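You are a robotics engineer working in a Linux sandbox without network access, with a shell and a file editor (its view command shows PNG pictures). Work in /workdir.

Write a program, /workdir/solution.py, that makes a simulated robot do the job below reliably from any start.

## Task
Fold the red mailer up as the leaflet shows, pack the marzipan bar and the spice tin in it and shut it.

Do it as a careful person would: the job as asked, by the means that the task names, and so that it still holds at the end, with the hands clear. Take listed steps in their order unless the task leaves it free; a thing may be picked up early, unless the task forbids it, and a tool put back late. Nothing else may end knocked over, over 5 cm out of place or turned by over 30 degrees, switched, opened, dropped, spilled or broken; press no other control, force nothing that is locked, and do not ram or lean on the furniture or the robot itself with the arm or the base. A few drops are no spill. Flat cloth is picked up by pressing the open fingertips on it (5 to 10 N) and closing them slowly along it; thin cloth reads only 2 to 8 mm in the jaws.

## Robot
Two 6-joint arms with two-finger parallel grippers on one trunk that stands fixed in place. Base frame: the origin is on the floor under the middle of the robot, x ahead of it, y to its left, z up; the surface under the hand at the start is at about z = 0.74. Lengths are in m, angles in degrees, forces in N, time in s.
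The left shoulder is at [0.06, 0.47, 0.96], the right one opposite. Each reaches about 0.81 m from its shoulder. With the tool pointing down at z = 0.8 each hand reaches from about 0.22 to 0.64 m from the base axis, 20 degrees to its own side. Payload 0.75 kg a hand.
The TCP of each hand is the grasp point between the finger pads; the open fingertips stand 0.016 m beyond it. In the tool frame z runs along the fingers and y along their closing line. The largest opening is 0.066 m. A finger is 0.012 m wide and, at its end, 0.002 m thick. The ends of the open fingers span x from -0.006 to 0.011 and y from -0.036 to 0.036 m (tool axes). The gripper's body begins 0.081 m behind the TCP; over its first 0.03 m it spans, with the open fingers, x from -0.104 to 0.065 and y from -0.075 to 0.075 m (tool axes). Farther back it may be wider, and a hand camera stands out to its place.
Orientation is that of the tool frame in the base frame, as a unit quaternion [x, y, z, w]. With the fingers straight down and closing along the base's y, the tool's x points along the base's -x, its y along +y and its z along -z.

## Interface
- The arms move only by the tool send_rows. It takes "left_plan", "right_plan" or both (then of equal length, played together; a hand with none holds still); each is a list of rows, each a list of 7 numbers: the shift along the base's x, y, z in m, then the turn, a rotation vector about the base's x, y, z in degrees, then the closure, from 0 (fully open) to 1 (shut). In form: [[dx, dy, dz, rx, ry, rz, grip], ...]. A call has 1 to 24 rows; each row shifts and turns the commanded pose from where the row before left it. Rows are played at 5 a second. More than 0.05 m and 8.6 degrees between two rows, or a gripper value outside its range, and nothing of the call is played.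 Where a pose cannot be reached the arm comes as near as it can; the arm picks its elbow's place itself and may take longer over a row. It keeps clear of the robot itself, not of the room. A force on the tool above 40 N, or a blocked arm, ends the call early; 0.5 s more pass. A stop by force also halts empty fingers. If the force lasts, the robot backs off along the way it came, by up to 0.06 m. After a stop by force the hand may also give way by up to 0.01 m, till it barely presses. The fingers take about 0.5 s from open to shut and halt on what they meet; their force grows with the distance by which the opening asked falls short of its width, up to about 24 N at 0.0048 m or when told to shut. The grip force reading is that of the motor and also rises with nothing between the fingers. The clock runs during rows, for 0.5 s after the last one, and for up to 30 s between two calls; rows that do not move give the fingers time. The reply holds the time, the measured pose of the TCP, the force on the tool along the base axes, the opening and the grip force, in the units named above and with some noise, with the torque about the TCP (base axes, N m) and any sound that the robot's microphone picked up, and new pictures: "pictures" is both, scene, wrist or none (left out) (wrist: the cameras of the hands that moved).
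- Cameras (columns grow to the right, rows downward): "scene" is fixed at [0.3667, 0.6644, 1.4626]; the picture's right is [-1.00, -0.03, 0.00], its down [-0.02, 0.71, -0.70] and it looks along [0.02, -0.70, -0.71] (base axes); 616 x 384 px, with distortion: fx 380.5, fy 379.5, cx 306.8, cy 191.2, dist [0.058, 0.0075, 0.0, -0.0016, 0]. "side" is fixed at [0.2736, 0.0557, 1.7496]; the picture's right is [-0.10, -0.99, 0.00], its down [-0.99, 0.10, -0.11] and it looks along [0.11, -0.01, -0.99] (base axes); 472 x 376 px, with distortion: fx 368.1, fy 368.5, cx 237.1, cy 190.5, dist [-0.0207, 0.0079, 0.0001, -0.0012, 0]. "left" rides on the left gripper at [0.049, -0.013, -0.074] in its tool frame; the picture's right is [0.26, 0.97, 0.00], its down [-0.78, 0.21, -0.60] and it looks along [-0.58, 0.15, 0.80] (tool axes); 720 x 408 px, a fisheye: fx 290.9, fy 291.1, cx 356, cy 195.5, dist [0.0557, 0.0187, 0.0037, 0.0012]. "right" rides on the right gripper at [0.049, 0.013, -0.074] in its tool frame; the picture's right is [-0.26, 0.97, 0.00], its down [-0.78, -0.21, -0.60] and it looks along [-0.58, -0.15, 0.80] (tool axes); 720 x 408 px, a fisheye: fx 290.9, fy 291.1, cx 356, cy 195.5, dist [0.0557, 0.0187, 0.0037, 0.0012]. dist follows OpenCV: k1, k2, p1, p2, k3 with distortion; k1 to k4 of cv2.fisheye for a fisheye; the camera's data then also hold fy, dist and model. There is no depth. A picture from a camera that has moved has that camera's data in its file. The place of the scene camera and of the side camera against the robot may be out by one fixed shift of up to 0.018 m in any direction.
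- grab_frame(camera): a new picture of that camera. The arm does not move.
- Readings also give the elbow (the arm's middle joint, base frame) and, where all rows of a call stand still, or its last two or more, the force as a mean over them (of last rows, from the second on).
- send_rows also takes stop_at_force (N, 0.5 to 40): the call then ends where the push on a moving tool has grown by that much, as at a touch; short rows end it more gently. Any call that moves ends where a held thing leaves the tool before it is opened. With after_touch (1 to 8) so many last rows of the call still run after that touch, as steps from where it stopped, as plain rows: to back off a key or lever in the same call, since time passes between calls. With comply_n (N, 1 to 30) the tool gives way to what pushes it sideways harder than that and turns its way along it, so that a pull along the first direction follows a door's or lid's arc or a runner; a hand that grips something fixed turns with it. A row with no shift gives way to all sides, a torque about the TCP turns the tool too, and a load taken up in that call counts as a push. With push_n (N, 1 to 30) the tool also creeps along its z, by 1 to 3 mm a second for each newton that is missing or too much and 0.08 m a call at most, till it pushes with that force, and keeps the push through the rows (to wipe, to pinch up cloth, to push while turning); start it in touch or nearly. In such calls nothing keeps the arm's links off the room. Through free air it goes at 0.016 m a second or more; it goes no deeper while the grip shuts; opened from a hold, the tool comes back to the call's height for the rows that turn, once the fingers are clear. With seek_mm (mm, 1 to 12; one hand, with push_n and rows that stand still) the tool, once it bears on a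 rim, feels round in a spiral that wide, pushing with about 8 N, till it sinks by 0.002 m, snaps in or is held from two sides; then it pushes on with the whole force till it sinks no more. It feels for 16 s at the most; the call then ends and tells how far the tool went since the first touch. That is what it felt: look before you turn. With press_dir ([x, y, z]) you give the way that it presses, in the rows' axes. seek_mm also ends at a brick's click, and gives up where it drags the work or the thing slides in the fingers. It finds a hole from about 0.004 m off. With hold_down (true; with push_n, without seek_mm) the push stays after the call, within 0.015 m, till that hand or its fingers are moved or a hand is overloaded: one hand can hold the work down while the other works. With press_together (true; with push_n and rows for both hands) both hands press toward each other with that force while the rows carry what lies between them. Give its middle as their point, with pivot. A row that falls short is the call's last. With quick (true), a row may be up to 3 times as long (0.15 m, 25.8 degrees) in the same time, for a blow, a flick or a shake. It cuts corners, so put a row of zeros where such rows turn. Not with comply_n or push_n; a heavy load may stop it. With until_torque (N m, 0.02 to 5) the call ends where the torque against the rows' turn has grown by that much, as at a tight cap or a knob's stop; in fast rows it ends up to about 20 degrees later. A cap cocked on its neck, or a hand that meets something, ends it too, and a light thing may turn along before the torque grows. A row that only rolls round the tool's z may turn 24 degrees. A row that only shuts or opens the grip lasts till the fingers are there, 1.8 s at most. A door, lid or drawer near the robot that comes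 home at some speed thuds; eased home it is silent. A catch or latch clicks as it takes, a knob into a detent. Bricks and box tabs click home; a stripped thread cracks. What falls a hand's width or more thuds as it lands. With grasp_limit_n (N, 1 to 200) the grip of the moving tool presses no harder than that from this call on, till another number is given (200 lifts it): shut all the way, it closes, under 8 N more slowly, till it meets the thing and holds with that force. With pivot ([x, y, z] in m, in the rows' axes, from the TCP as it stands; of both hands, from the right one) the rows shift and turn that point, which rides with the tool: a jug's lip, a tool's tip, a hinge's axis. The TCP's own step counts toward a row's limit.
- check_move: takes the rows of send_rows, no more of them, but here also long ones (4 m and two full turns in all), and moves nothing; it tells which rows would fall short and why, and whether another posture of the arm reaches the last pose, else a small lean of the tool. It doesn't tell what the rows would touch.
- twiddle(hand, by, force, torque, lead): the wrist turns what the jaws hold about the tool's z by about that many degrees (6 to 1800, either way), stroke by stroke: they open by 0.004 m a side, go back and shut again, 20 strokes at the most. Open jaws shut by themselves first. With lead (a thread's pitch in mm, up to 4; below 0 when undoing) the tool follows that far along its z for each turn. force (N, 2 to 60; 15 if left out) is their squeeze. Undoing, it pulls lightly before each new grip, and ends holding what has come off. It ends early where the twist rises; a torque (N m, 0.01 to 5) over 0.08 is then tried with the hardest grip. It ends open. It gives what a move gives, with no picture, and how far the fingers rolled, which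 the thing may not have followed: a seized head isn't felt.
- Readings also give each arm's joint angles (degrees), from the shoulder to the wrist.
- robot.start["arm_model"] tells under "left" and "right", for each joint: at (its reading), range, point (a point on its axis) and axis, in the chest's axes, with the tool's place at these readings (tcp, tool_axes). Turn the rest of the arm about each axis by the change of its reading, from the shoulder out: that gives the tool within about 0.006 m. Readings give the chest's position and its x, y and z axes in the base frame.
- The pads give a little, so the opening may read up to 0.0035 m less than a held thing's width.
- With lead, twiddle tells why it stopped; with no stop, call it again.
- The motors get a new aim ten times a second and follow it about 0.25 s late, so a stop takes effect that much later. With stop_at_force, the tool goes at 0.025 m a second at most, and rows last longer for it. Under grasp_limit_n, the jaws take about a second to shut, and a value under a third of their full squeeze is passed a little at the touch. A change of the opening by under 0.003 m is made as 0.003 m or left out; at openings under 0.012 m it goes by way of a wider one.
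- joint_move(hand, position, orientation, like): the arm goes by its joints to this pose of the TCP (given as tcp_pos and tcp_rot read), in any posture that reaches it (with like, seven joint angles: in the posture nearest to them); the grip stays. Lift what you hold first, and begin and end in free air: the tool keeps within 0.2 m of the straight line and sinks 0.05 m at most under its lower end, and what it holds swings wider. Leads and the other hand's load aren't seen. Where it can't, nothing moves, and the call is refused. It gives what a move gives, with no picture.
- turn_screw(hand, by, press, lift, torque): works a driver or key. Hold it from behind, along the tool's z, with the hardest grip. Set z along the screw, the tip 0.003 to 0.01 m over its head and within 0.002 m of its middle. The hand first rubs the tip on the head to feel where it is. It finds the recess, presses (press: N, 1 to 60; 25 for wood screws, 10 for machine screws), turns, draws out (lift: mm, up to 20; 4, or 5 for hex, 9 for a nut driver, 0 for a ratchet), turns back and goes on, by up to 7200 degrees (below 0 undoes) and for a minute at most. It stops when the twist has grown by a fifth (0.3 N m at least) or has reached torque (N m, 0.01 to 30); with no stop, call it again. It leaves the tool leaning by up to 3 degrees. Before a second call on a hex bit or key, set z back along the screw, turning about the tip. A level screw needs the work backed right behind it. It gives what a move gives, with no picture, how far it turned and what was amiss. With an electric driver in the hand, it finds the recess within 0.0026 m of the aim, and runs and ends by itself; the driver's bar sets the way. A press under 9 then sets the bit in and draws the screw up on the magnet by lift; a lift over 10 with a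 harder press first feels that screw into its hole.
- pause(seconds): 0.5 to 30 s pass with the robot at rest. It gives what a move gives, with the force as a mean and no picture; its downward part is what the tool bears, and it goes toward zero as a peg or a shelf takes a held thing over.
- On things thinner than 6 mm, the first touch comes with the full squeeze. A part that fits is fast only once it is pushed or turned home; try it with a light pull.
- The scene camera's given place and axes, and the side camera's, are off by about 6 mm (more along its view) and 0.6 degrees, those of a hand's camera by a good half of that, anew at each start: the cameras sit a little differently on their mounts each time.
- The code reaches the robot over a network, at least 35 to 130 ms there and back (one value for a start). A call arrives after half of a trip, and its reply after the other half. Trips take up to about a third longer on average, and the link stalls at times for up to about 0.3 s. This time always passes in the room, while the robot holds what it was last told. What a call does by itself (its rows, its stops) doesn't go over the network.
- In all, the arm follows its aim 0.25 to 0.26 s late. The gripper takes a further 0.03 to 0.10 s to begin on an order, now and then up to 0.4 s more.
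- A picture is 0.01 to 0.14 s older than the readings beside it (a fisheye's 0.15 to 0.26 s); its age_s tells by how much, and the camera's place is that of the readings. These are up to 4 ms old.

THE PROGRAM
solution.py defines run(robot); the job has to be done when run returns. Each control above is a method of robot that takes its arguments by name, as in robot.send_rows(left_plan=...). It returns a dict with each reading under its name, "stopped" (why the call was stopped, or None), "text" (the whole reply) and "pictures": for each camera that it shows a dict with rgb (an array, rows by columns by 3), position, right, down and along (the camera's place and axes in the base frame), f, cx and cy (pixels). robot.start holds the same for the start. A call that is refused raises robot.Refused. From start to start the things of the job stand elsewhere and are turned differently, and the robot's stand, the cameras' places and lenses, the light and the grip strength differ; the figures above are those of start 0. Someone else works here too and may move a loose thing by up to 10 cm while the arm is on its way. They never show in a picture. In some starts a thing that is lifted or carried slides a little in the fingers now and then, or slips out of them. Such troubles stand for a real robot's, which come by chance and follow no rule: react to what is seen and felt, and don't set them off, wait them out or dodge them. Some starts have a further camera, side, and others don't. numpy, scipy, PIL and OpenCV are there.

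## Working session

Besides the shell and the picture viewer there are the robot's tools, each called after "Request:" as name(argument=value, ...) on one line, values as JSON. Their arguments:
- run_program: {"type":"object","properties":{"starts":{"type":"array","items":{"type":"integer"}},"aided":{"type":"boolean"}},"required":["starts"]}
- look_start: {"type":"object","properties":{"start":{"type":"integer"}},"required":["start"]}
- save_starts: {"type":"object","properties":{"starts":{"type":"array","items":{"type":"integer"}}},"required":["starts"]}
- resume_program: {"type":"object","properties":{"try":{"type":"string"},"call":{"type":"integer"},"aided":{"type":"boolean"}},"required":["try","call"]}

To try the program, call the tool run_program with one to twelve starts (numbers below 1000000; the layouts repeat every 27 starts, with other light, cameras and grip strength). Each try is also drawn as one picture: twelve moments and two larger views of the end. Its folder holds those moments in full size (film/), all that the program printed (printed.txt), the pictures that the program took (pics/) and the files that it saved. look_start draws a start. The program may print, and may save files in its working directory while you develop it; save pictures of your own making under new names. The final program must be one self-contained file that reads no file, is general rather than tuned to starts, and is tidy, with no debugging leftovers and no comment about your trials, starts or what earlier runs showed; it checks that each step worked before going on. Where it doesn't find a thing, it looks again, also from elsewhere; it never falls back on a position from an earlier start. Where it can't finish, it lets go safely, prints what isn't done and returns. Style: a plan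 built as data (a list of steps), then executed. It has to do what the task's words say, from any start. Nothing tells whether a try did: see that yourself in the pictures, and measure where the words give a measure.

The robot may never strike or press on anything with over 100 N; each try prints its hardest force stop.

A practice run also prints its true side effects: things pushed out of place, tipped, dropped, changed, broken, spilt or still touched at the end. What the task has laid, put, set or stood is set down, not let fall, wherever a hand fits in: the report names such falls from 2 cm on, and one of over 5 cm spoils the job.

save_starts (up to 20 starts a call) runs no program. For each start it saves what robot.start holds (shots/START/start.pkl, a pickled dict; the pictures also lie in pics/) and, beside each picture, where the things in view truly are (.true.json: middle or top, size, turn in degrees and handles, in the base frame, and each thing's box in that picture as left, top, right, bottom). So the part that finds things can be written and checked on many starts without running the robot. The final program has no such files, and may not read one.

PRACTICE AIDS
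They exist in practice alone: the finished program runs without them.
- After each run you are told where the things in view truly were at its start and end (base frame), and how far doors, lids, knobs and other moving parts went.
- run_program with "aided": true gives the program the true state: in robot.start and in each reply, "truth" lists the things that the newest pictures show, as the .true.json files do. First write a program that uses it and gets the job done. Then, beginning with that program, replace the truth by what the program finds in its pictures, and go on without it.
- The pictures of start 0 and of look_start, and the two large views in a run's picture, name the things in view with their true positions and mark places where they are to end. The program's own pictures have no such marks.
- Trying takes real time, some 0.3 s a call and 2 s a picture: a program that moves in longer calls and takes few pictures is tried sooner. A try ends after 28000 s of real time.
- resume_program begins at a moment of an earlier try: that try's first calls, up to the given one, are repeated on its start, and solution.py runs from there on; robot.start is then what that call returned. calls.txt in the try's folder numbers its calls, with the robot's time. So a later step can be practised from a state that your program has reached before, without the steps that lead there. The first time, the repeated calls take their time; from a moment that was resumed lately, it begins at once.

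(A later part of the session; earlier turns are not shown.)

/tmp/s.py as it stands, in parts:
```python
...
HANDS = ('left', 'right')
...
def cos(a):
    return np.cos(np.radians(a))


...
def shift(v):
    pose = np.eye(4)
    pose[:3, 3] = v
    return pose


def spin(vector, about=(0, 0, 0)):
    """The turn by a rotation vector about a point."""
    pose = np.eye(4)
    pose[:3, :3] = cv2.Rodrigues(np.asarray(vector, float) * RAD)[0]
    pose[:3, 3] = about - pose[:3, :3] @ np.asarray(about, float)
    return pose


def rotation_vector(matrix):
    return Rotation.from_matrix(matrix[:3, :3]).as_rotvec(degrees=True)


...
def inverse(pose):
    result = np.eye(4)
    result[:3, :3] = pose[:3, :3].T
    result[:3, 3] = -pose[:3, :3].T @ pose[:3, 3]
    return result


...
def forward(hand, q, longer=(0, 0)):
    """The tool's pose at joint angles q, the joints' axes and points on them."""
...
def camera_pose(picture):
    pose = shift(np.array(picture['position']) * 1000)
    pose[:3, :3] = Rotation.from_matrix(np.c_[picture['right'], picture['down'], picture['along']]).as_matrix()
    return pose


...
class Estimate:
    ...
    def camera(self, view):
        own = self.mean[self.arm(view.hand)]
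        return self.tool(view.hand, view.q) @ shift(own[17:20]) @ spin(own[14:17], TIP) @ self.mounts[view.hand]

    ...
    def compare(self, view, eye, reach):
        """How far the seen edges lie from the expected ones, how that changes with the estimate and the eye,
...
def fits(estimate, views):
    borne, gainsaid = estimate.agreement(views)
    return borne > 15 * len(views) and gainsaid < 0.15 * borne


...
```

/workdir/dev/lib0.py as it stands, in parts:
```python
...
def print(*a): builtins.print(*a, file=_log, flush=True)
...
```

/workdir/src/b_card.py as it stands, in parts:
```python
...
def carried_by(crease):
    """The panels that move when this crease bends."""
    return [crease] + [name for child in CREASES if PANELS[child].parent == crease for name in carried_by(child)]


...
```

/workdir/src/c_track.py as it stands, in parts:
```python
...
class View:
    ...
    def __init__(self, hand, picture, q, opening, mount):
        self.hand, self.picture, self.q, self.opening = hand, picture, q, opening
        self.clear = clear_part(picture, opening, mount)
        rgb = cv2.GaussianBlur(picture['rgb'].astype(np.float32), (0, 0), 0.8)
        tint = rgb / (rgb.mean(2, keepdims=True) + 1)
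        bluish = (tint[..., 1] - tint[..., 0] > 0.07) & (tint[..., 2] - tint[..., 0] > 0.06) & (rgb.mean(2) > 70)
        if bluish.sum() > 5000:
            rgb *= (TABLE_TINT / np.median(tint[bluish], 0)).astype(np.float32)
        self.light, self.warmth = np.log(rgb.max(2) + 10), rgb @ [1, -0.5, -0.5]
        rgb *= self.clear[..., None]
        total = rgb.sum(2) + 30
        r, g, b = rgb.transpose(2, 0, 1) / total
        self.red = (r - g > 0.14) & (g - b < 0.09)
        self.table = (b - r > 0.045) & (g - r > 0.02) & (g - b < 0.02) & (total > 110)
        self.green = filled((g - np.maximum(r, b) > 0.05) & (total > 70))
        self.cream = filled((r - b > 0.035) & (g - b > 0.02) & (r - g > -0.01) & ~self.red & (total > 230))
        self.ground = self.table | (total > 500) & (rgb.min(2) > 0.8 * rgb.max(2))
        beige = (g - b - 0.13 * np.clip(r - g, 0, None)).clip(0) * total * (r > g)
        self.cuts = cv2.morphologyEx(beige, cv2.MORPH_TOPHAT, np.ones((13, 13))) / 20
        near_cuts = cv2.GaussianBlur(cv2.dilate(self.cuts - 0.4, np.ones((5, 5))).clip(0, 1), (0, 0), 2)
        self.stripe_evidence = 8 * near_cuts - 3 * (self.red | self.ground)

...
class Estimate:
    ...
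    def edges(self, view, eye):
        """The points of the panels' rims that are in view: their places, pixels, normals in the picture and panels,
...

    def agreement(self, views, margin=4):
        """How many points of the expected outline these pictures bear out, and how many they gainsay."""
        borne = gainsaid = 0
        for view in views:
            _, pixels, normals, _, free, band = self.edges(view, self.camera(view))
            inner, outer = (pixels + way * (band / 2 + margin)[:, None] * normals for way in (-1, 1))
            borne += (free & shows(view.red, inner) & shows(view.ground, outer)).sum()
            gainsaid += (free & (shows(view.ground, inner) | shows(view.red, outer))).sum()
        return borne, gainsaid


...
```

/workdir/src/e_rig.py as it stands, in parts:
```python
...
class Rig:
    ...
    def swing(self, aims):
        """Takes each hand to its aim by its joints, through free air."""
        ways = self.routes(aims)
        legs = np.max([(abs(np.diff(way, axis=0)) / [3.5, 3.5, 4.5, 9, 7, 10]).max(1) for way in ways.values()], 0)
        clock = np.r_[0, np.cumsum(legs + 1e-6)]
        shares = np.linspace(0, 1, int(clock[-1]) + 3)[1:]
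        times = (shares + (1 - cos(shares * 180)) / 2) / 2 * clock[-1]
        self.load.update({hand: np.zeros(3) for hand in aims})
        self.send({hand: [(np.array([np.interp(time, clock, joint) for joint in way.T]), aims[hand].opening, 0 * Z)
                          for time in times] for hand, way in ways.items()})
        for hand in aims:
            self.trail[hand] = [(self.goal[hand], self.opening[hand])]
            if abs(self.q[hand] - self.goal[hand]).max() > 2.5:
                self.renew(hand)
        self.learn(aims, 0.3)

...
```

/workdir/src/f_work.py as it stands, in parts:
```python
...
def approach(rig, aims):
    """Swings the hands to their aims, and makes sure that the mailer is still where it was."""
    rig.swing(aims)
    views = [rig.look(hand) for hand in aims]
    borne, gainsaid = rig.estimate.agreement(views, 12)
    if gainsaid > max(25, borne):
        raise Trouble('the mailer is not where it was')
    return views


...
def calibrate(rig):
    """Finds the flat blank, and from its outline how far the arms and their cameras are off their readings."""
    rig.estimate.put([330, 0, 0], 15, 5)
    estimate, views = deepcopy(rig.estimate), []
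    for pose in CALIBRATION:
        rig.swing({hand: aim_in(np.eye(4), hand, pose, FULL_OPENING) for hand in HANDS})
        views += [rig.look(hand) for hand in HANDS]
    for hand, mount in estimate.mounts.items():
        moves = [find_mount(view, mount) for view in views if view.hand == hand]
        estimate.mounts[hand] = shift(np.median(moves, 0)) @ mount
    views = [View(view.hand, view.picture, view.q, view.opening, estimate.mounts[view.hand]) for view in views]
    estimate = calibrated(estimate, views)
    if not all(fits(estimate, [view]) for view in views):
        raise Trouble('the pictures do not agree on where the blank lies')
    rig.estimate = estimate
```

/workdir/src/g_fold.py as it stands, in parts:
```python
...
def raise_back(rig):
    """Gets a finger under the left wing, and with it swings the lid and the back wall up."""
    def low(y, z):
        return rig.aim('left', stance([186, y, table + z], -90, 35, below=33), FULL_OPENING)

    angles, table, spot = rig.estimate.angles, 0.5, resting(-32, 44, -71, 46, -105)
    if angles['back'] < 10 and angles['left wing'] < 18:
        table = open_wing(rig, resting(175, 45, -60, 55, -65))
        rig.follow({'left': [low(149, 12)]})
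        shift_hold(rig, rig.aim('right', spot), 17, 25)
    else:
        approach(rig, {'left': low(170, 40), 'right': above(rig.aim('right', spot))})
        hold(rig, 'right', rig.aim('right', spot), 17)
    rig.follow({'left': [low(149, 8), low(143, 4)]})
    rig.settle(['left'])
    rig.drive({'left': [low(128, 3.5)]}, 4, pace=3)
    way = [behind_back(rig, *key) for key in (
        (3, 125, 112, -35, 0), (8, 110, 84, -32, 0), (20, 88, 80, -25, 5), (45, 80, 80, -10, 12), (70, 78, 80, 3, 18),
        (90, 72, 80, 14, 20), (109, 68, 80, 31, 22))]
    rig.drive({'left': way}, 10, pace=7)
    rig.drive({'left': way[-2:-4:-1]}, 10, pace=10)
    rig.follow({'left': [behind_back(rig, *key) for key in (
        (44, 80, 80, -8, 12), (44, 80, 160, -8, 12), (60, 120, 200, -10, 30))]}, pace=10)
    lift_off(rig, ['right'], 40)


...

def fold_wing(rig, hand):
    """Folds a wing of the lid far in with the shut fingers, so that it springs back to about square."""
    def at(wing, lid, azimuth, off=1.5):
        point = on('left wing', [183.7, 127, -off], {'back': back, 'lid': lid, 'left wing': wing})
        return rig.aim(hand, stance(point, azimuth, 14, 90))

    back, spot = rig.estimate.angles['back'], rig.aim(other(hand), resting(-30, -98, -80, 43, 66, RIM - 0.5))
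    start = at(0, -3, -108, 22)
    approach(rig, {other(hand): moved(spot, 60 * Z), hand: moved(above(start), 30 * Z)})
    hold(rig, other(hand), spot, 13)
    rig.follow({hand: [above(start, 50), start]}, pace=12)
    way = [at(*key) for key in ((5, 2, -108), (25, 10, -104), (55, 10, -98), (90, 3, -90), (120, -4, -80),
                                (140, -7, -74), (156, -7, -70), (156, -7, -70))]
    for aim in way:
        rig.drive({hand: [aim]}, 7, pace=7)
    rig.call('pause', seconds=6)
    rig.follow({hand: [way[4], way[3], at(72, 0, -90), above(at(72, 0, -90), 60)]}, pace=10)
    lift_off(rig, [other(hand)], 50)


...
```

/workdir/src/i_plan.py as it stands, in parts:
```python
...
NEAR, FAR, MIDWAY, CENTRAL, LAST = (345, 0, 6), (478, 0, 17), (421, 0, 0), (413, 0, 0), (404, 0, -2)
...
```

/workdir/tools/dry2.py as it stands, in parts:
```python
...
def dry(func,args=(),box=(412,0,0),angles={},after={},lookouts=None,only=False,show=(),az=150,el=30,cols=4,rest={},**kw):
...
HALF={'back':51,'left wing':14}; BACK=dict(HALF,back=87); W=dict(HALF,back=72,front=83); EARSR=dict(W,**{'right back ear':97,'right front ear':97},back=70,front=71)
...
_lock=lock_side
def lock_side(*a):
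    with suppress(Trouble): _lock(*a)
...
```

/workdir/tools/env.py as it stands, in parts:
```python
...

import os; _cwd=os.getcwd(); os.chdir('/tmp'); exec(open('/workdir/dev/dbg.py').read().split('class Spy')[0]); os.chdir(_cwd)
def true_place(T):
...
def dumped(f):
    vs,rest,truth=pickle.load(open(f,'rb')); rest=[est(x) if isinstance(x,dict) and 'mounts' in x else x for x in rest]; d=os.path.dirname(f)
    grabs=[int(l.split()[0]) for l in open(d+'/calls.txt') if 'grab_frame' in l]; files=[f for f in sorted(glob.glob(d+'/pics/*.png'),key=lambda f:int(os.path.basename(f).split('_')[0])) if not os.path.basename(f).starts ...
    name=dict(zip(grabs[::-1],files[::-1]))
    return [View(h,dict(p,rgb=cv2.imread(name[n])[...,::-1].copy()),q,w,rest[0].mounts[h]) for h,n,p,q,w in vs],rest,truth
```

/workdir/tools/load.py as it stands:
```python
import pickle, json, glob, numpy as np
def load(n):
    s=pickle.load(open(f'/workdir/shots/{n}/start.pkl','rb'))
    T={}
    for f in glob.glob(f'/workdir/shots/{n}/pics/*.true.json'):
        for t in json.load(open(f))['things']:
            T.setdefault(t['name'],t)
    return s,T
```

```bash
cd /workdir; ls runs/052_start11/pics | sed -n 9,24p | tr '\n' ' '; for f in $(ls runs/052_start11/pics/*.json | sed -n 5,12p); do python3 -c "
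import json,sys; d=json.load(open('$f')); print({k:v for k,v in d.items() if k in ('age_s','time_s')}, list(d)[:20] if '004' in '$f' else '')"; done; python3 - <<'E'
exec(open('/workdir/tools/env.py').read())
np.set_printoptions(formatter={'float':lambda v:'%.2f'%v})
for f in ('052_start11/cal_0014','052_start12/cal_0014','052_start10/cal_0014','052_start13/cal_0014'):
    vs,rest,T=dumped('/workdir/runs/'+f+'.pkl'); E=rest[1]; print(f)
    for v in vs:
        byq=forward(v.hand,v.q)[0]@rest[0].mounts[v.hand]; pic=camera_pose(v.picture)
        # best wobble
        eye=E.camera(v); w=np.zeros(6)
        for reach in (8,6,4,3):
            e=shift(w[:3])@spin(w[3:],eye[:3,3])@eye; gap,rates,scale=E.compare(v,e,reach); R=rates[:,-6:]; W=1/(1+(gap/2)**2)**2
            w+=np.linalg.solve(R.T@(R*W[:,None])/4+np.diag([1,1,1,1,1,1.]),R.T@(gap*W)/4-w)
        print('  ',v.hand[0],v.picture.get('age_s'),'readings moved',rotation_vector(pic@inverse(byq)),'wobble',w)
E
```

```text
004_left.json 004_left.png 005_right.json 005_right.png 008_left.json 008_left.png 009_right.json 009_right.png 011_left.json 011_left.png 012_right.json 012_right.png 015_left.json 015_left.png 016_right.json 016_right.png {'age_s': 0.185} ['position', 'right', 'down', 'along', 'f', 'cx', 'cy', 'fy', 'dist', 'model', 'age_s']
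{'age_s': 0.189} 
{'age_s': 0.183} 
{'age_s': 0.214} 
{'age_s': 0.206} 
{'age_s': 0.194} 
{'age_s': 0.193} 
{'age_s': 0.19} 
052_start11/cal_0014
   l 0.185 readings moved [0.03 -0.05 0.01] wobble [-0.40 -0.81 0.21 0.07 -0.10 0.18]
   r 0.189 readings moved [0.06 -0.09 0.07] wobble [-0.24 0.50 -0.34 -0.09 -0.03 -0.07]
   l 0.183 readings moved [-0.02 0.14 0.02] wobble [0.32 -0.75 0.60 0.31 -0.10 -0.66]
   r 0.214 readings moved [0.03 -0.06 -0.19] wobble [-0.44 0.15 -0.08 0.02 -0.03 -0.14]
   l 0.206 readings moved [-0.01 0.01 -0.01] wobble [0.24 -0.30 -0.28 -0.27 0.20 0.42]
   r 0.194 readings moved [0.15 -0.18 0.19] wobble [0.06 0.05 0.02 -0.03 0.02 -0.05]
   l 0.193 readings moved [0.06 0.01 0.04] wobble [1.05 -0.54 -0.06 0.26 0.25 0.08]
   r 0.19 readings moved [0.07 -0.14 -0.05] wobble [0.02 0.16 0.14 -0.08 -0.04 0.07]
052_start12/cal_0014
   l 0.227 readings moved [-0.04 0.07 -0.00] wobble [0.22 0.30 0.11 -0.08 -0.11 0.22]
   r 0.215 readings moved [0.05 -0.07 0.02] wobble [-0.03 0.21 -0.01 -0.05 -0.01 -0.02]
   l 0.24 readings moved [-0.09 0.00 -0.05] wobble [0.10 0.28 -0.36 0.25 -0.35 -0.53]
   r 0.221 readings moved [0.05 -0.03 -0.09] wobble [-0.29 -0.27 0.17 -0.01 -0.01 -0.07]
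   l 0.244 readings moved [0.04 0.02 -0.06] wobble [-0.21 1.92 -1.34 -0.70 0.71 1.06]
   r 0.215 readings moved [-0.11 -0.13 0.23] wobble [0.46 0.10 -0.04 0.05 0.18 0.10]
   l 0.257 readings moved [-0.09 -0.12 -0.03] wobble [0.43 0.42 -0.17 0.19 0.18 -0.25]
   r 0.228 readings moved [-0.01 -0.12 0.14] wobble [0.75 0.77 -0.01 -0.18 0.03 -0.23]
052_start10/cal_0014
   l 0.213 readings moved [-0.16 -0.16 0.07] wobble [0.08 -0.31 0.62 0.13 -0.04 0.03]
   r 0.237 readings moved [0.00 -0.06 0.01] wobble [-0.15 0.25 -0.34 -0.07 -0.06 0.02]
   l 0.223 readings moved [0.04 0.05 0.12] wobble [-0.40 0.24 0.23 0.27 -0.20 -0.38]
   r 0.24 readings moved [-0.03 -0.19 -0.17] wobble [-0.28 0.08 -0.22 0.04 -0.04 -0.11]
   l 0.23 readings moved [-0.11 -0.04 -0.08] wobble [0.07 0.03 -0.41 -0.21 0.24 0.27]
   r 0.234 readings moved [-0.05 -0.08 0.05] wobble [-0.00 0.27 0.17 -0.04 0.03 -0.17]
   l 0.239 readings moved [0.04 -0.08 -0.12] wobble [0.77 -0.56 -0.46 0.15 0.11 0.18]
   r 0.213 readings moved [-0.14 -0.11 0.07] wobble [-0.15 0.09 0.12 -0.07 -0.03 0.18]
052_start13/cal_0014
   l 0.233 readings moved [-0.00 -0.04 -0.02] wobble [-0.46 -0.37 -0.07 0.12 -0.17 -0.01]
   r 0.166 readings moved [0.05 -0.08 -0.05] wobble [-0.07 0.27 0.17 0.00 0.02 -0.12]
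   l 0.215 readings moved [0.03 0.12 0.01] wobble [-0.16 0.15 -0.21 0.01 -0.13 -0.03]
   r 0.185 readings moved [0.04 -0.11 -0.05] wobble [-0.20 -0.31 0.23 0.06 0.02 -0.03]
   l 0.211 readings moved [0.15 -0.03 -0.06] wobble [0.03 -0.10 0.01 -0.05 0.24 0.29]
   r 0.167 readings moved [-0.09 -0.17 0.13] wobble [0.36 0.46 0.10 -0.13 0.03 0.03]
   l 0.218 readings moved [0.09 -0.05 -0.04] wobble [0.17 -0.02 -0.08 0.06 -0.01 -0.14]
   r 0.165 readings moved [-0.03 -0.10 0.08] wobble [0.94 0.74 -0.32 -0.17 0.08 -0.20]
```

```bash
cd /workdir; python3 - <<'E'
def sub(p,a,b,n=1):
    s=open(p).read(); assert s.count(a)>=1,(p,a); open(p,'w').write(s.replace(a,b))
sub('src/e_rig.py',"        times = (shares + (1 - cos(shares * 180)) / 2) / 2 * clock[-1]\n","        times = np.r_[(shares + (1 - cos(shares * 180)) / 2) / 2, 1, 1] * clock[-1]\n")
sub('src/c_track.py',"(r - g > -0.01) & ~self.red","(r - g > -0.04) & ~self.red")
sub('src/c_track.py','''    def agreement(self, views, margin=4):
        """How many points of the expected outline these pictures bear out, and how many they gainsay."""
        borne = gainsaid = 0
        for view in views:
            _, pixels, normals, _, free, band = self.edges(view, self.camera(view))
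''','''    def agreement(self, views, margin=4, without=()):
        """How many points of the expected outline these pictures bear out, and how many they gainsay."""
        borne = gainsaid = 0
        for view in views:
            _, pixels, normals, owner, free, band = self.edges(view, self.camera(view))
            free &= ~np.isin(owner, without)
''')
sub('src/f_work.py',"rig.estimate.agreement(views, 12)","rig.estimate.agreement(views, 12, carried_by('lid'))")
sub('dev/dbg.py',"rig.estimate.agreement(views, 12)","rig.estimate.agreement(views, 12, carried_by('lid'))")
sub('src/f_work.py',"""    if not all(fits(estimate, [view]) for view in views):""","""    if not all(fits(estimate, [view for view in views if view.hand == hand]) for hand in HANDS):""")
E
grep -n "def carried_by" -A4 src/b_card.py; cat > /tmp/d.py <<'E'
src=open('/workdir/src/g_fold.py').read()
def variant(a,b):
    assert a in src; exec(src.replace(a,b).split('def lock_side')[0]+'def fold_wing'+src.replace(a,b).split('def fold_wing')[1],globals())
for v in ('43, 75','43, 60','46, 66','48, 75'):
    variant('43, 75',v); print(v); dry(fold_back,(),FAR,HALF,BACK)
for v in ('46, -105','48, -110','46, -118'):
    variant('46, -105',v); print(v); dry(raise_back,(),NEAR,{},HALF)
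E
python3 tools/dry2.py "exec(open('/tmp/d.py').read())" | cut -c1-420
```

```text
107:def carried_by(crease):
108-    """The panels that move when this crease bends."""
109-    return [crease] + [name for child in CREASES if PANELS[child].parent == crease for name in carried_by(child)]
110-
111-
43, 75
fold_back[] (478, 0, 17): 
43, 60
fold_back[] (478, 0, 17): r:rail/tuck -1..-1 @36/143-40
46, 66
fold_back[] (478, 0, 17): r:rail/tuck -1..-1 @36/143-40
48, 75
fold_back[] (478, 0, 17): r:rail/tuck -1..-1 @36/143-40
46, -105
raise_back[] (345, 0, 6): 
48, -110
raise_back[] (345, 0, 6): r:rail/lid 0..0 @45/109 | r:rail/Rwi -1..-1 @45/109
46, -118
raise_back[] (345, 0, 6): r:rail/Rwi -1..-1 @45/109
```

```bash
cd /workdir; ls; wc -l src/*; mkdir -p backup/src_ctx9; cp src/* backup/src_ctx9/
```

```text
__pycache__
backup
dev
log.txt
out
pics
runs
shots
solution.py
src
start0
tools
  135 src/a_geom.py
  124 src/b_card.py
  307 src/c_track.py
  179 src/d_find.py
  289 src/e_rig.py
  196 src/f_work.py
  355 src/g_fold.py
  133 src/h_pack.py
  118 src/i_plan.py
 1836 total
```

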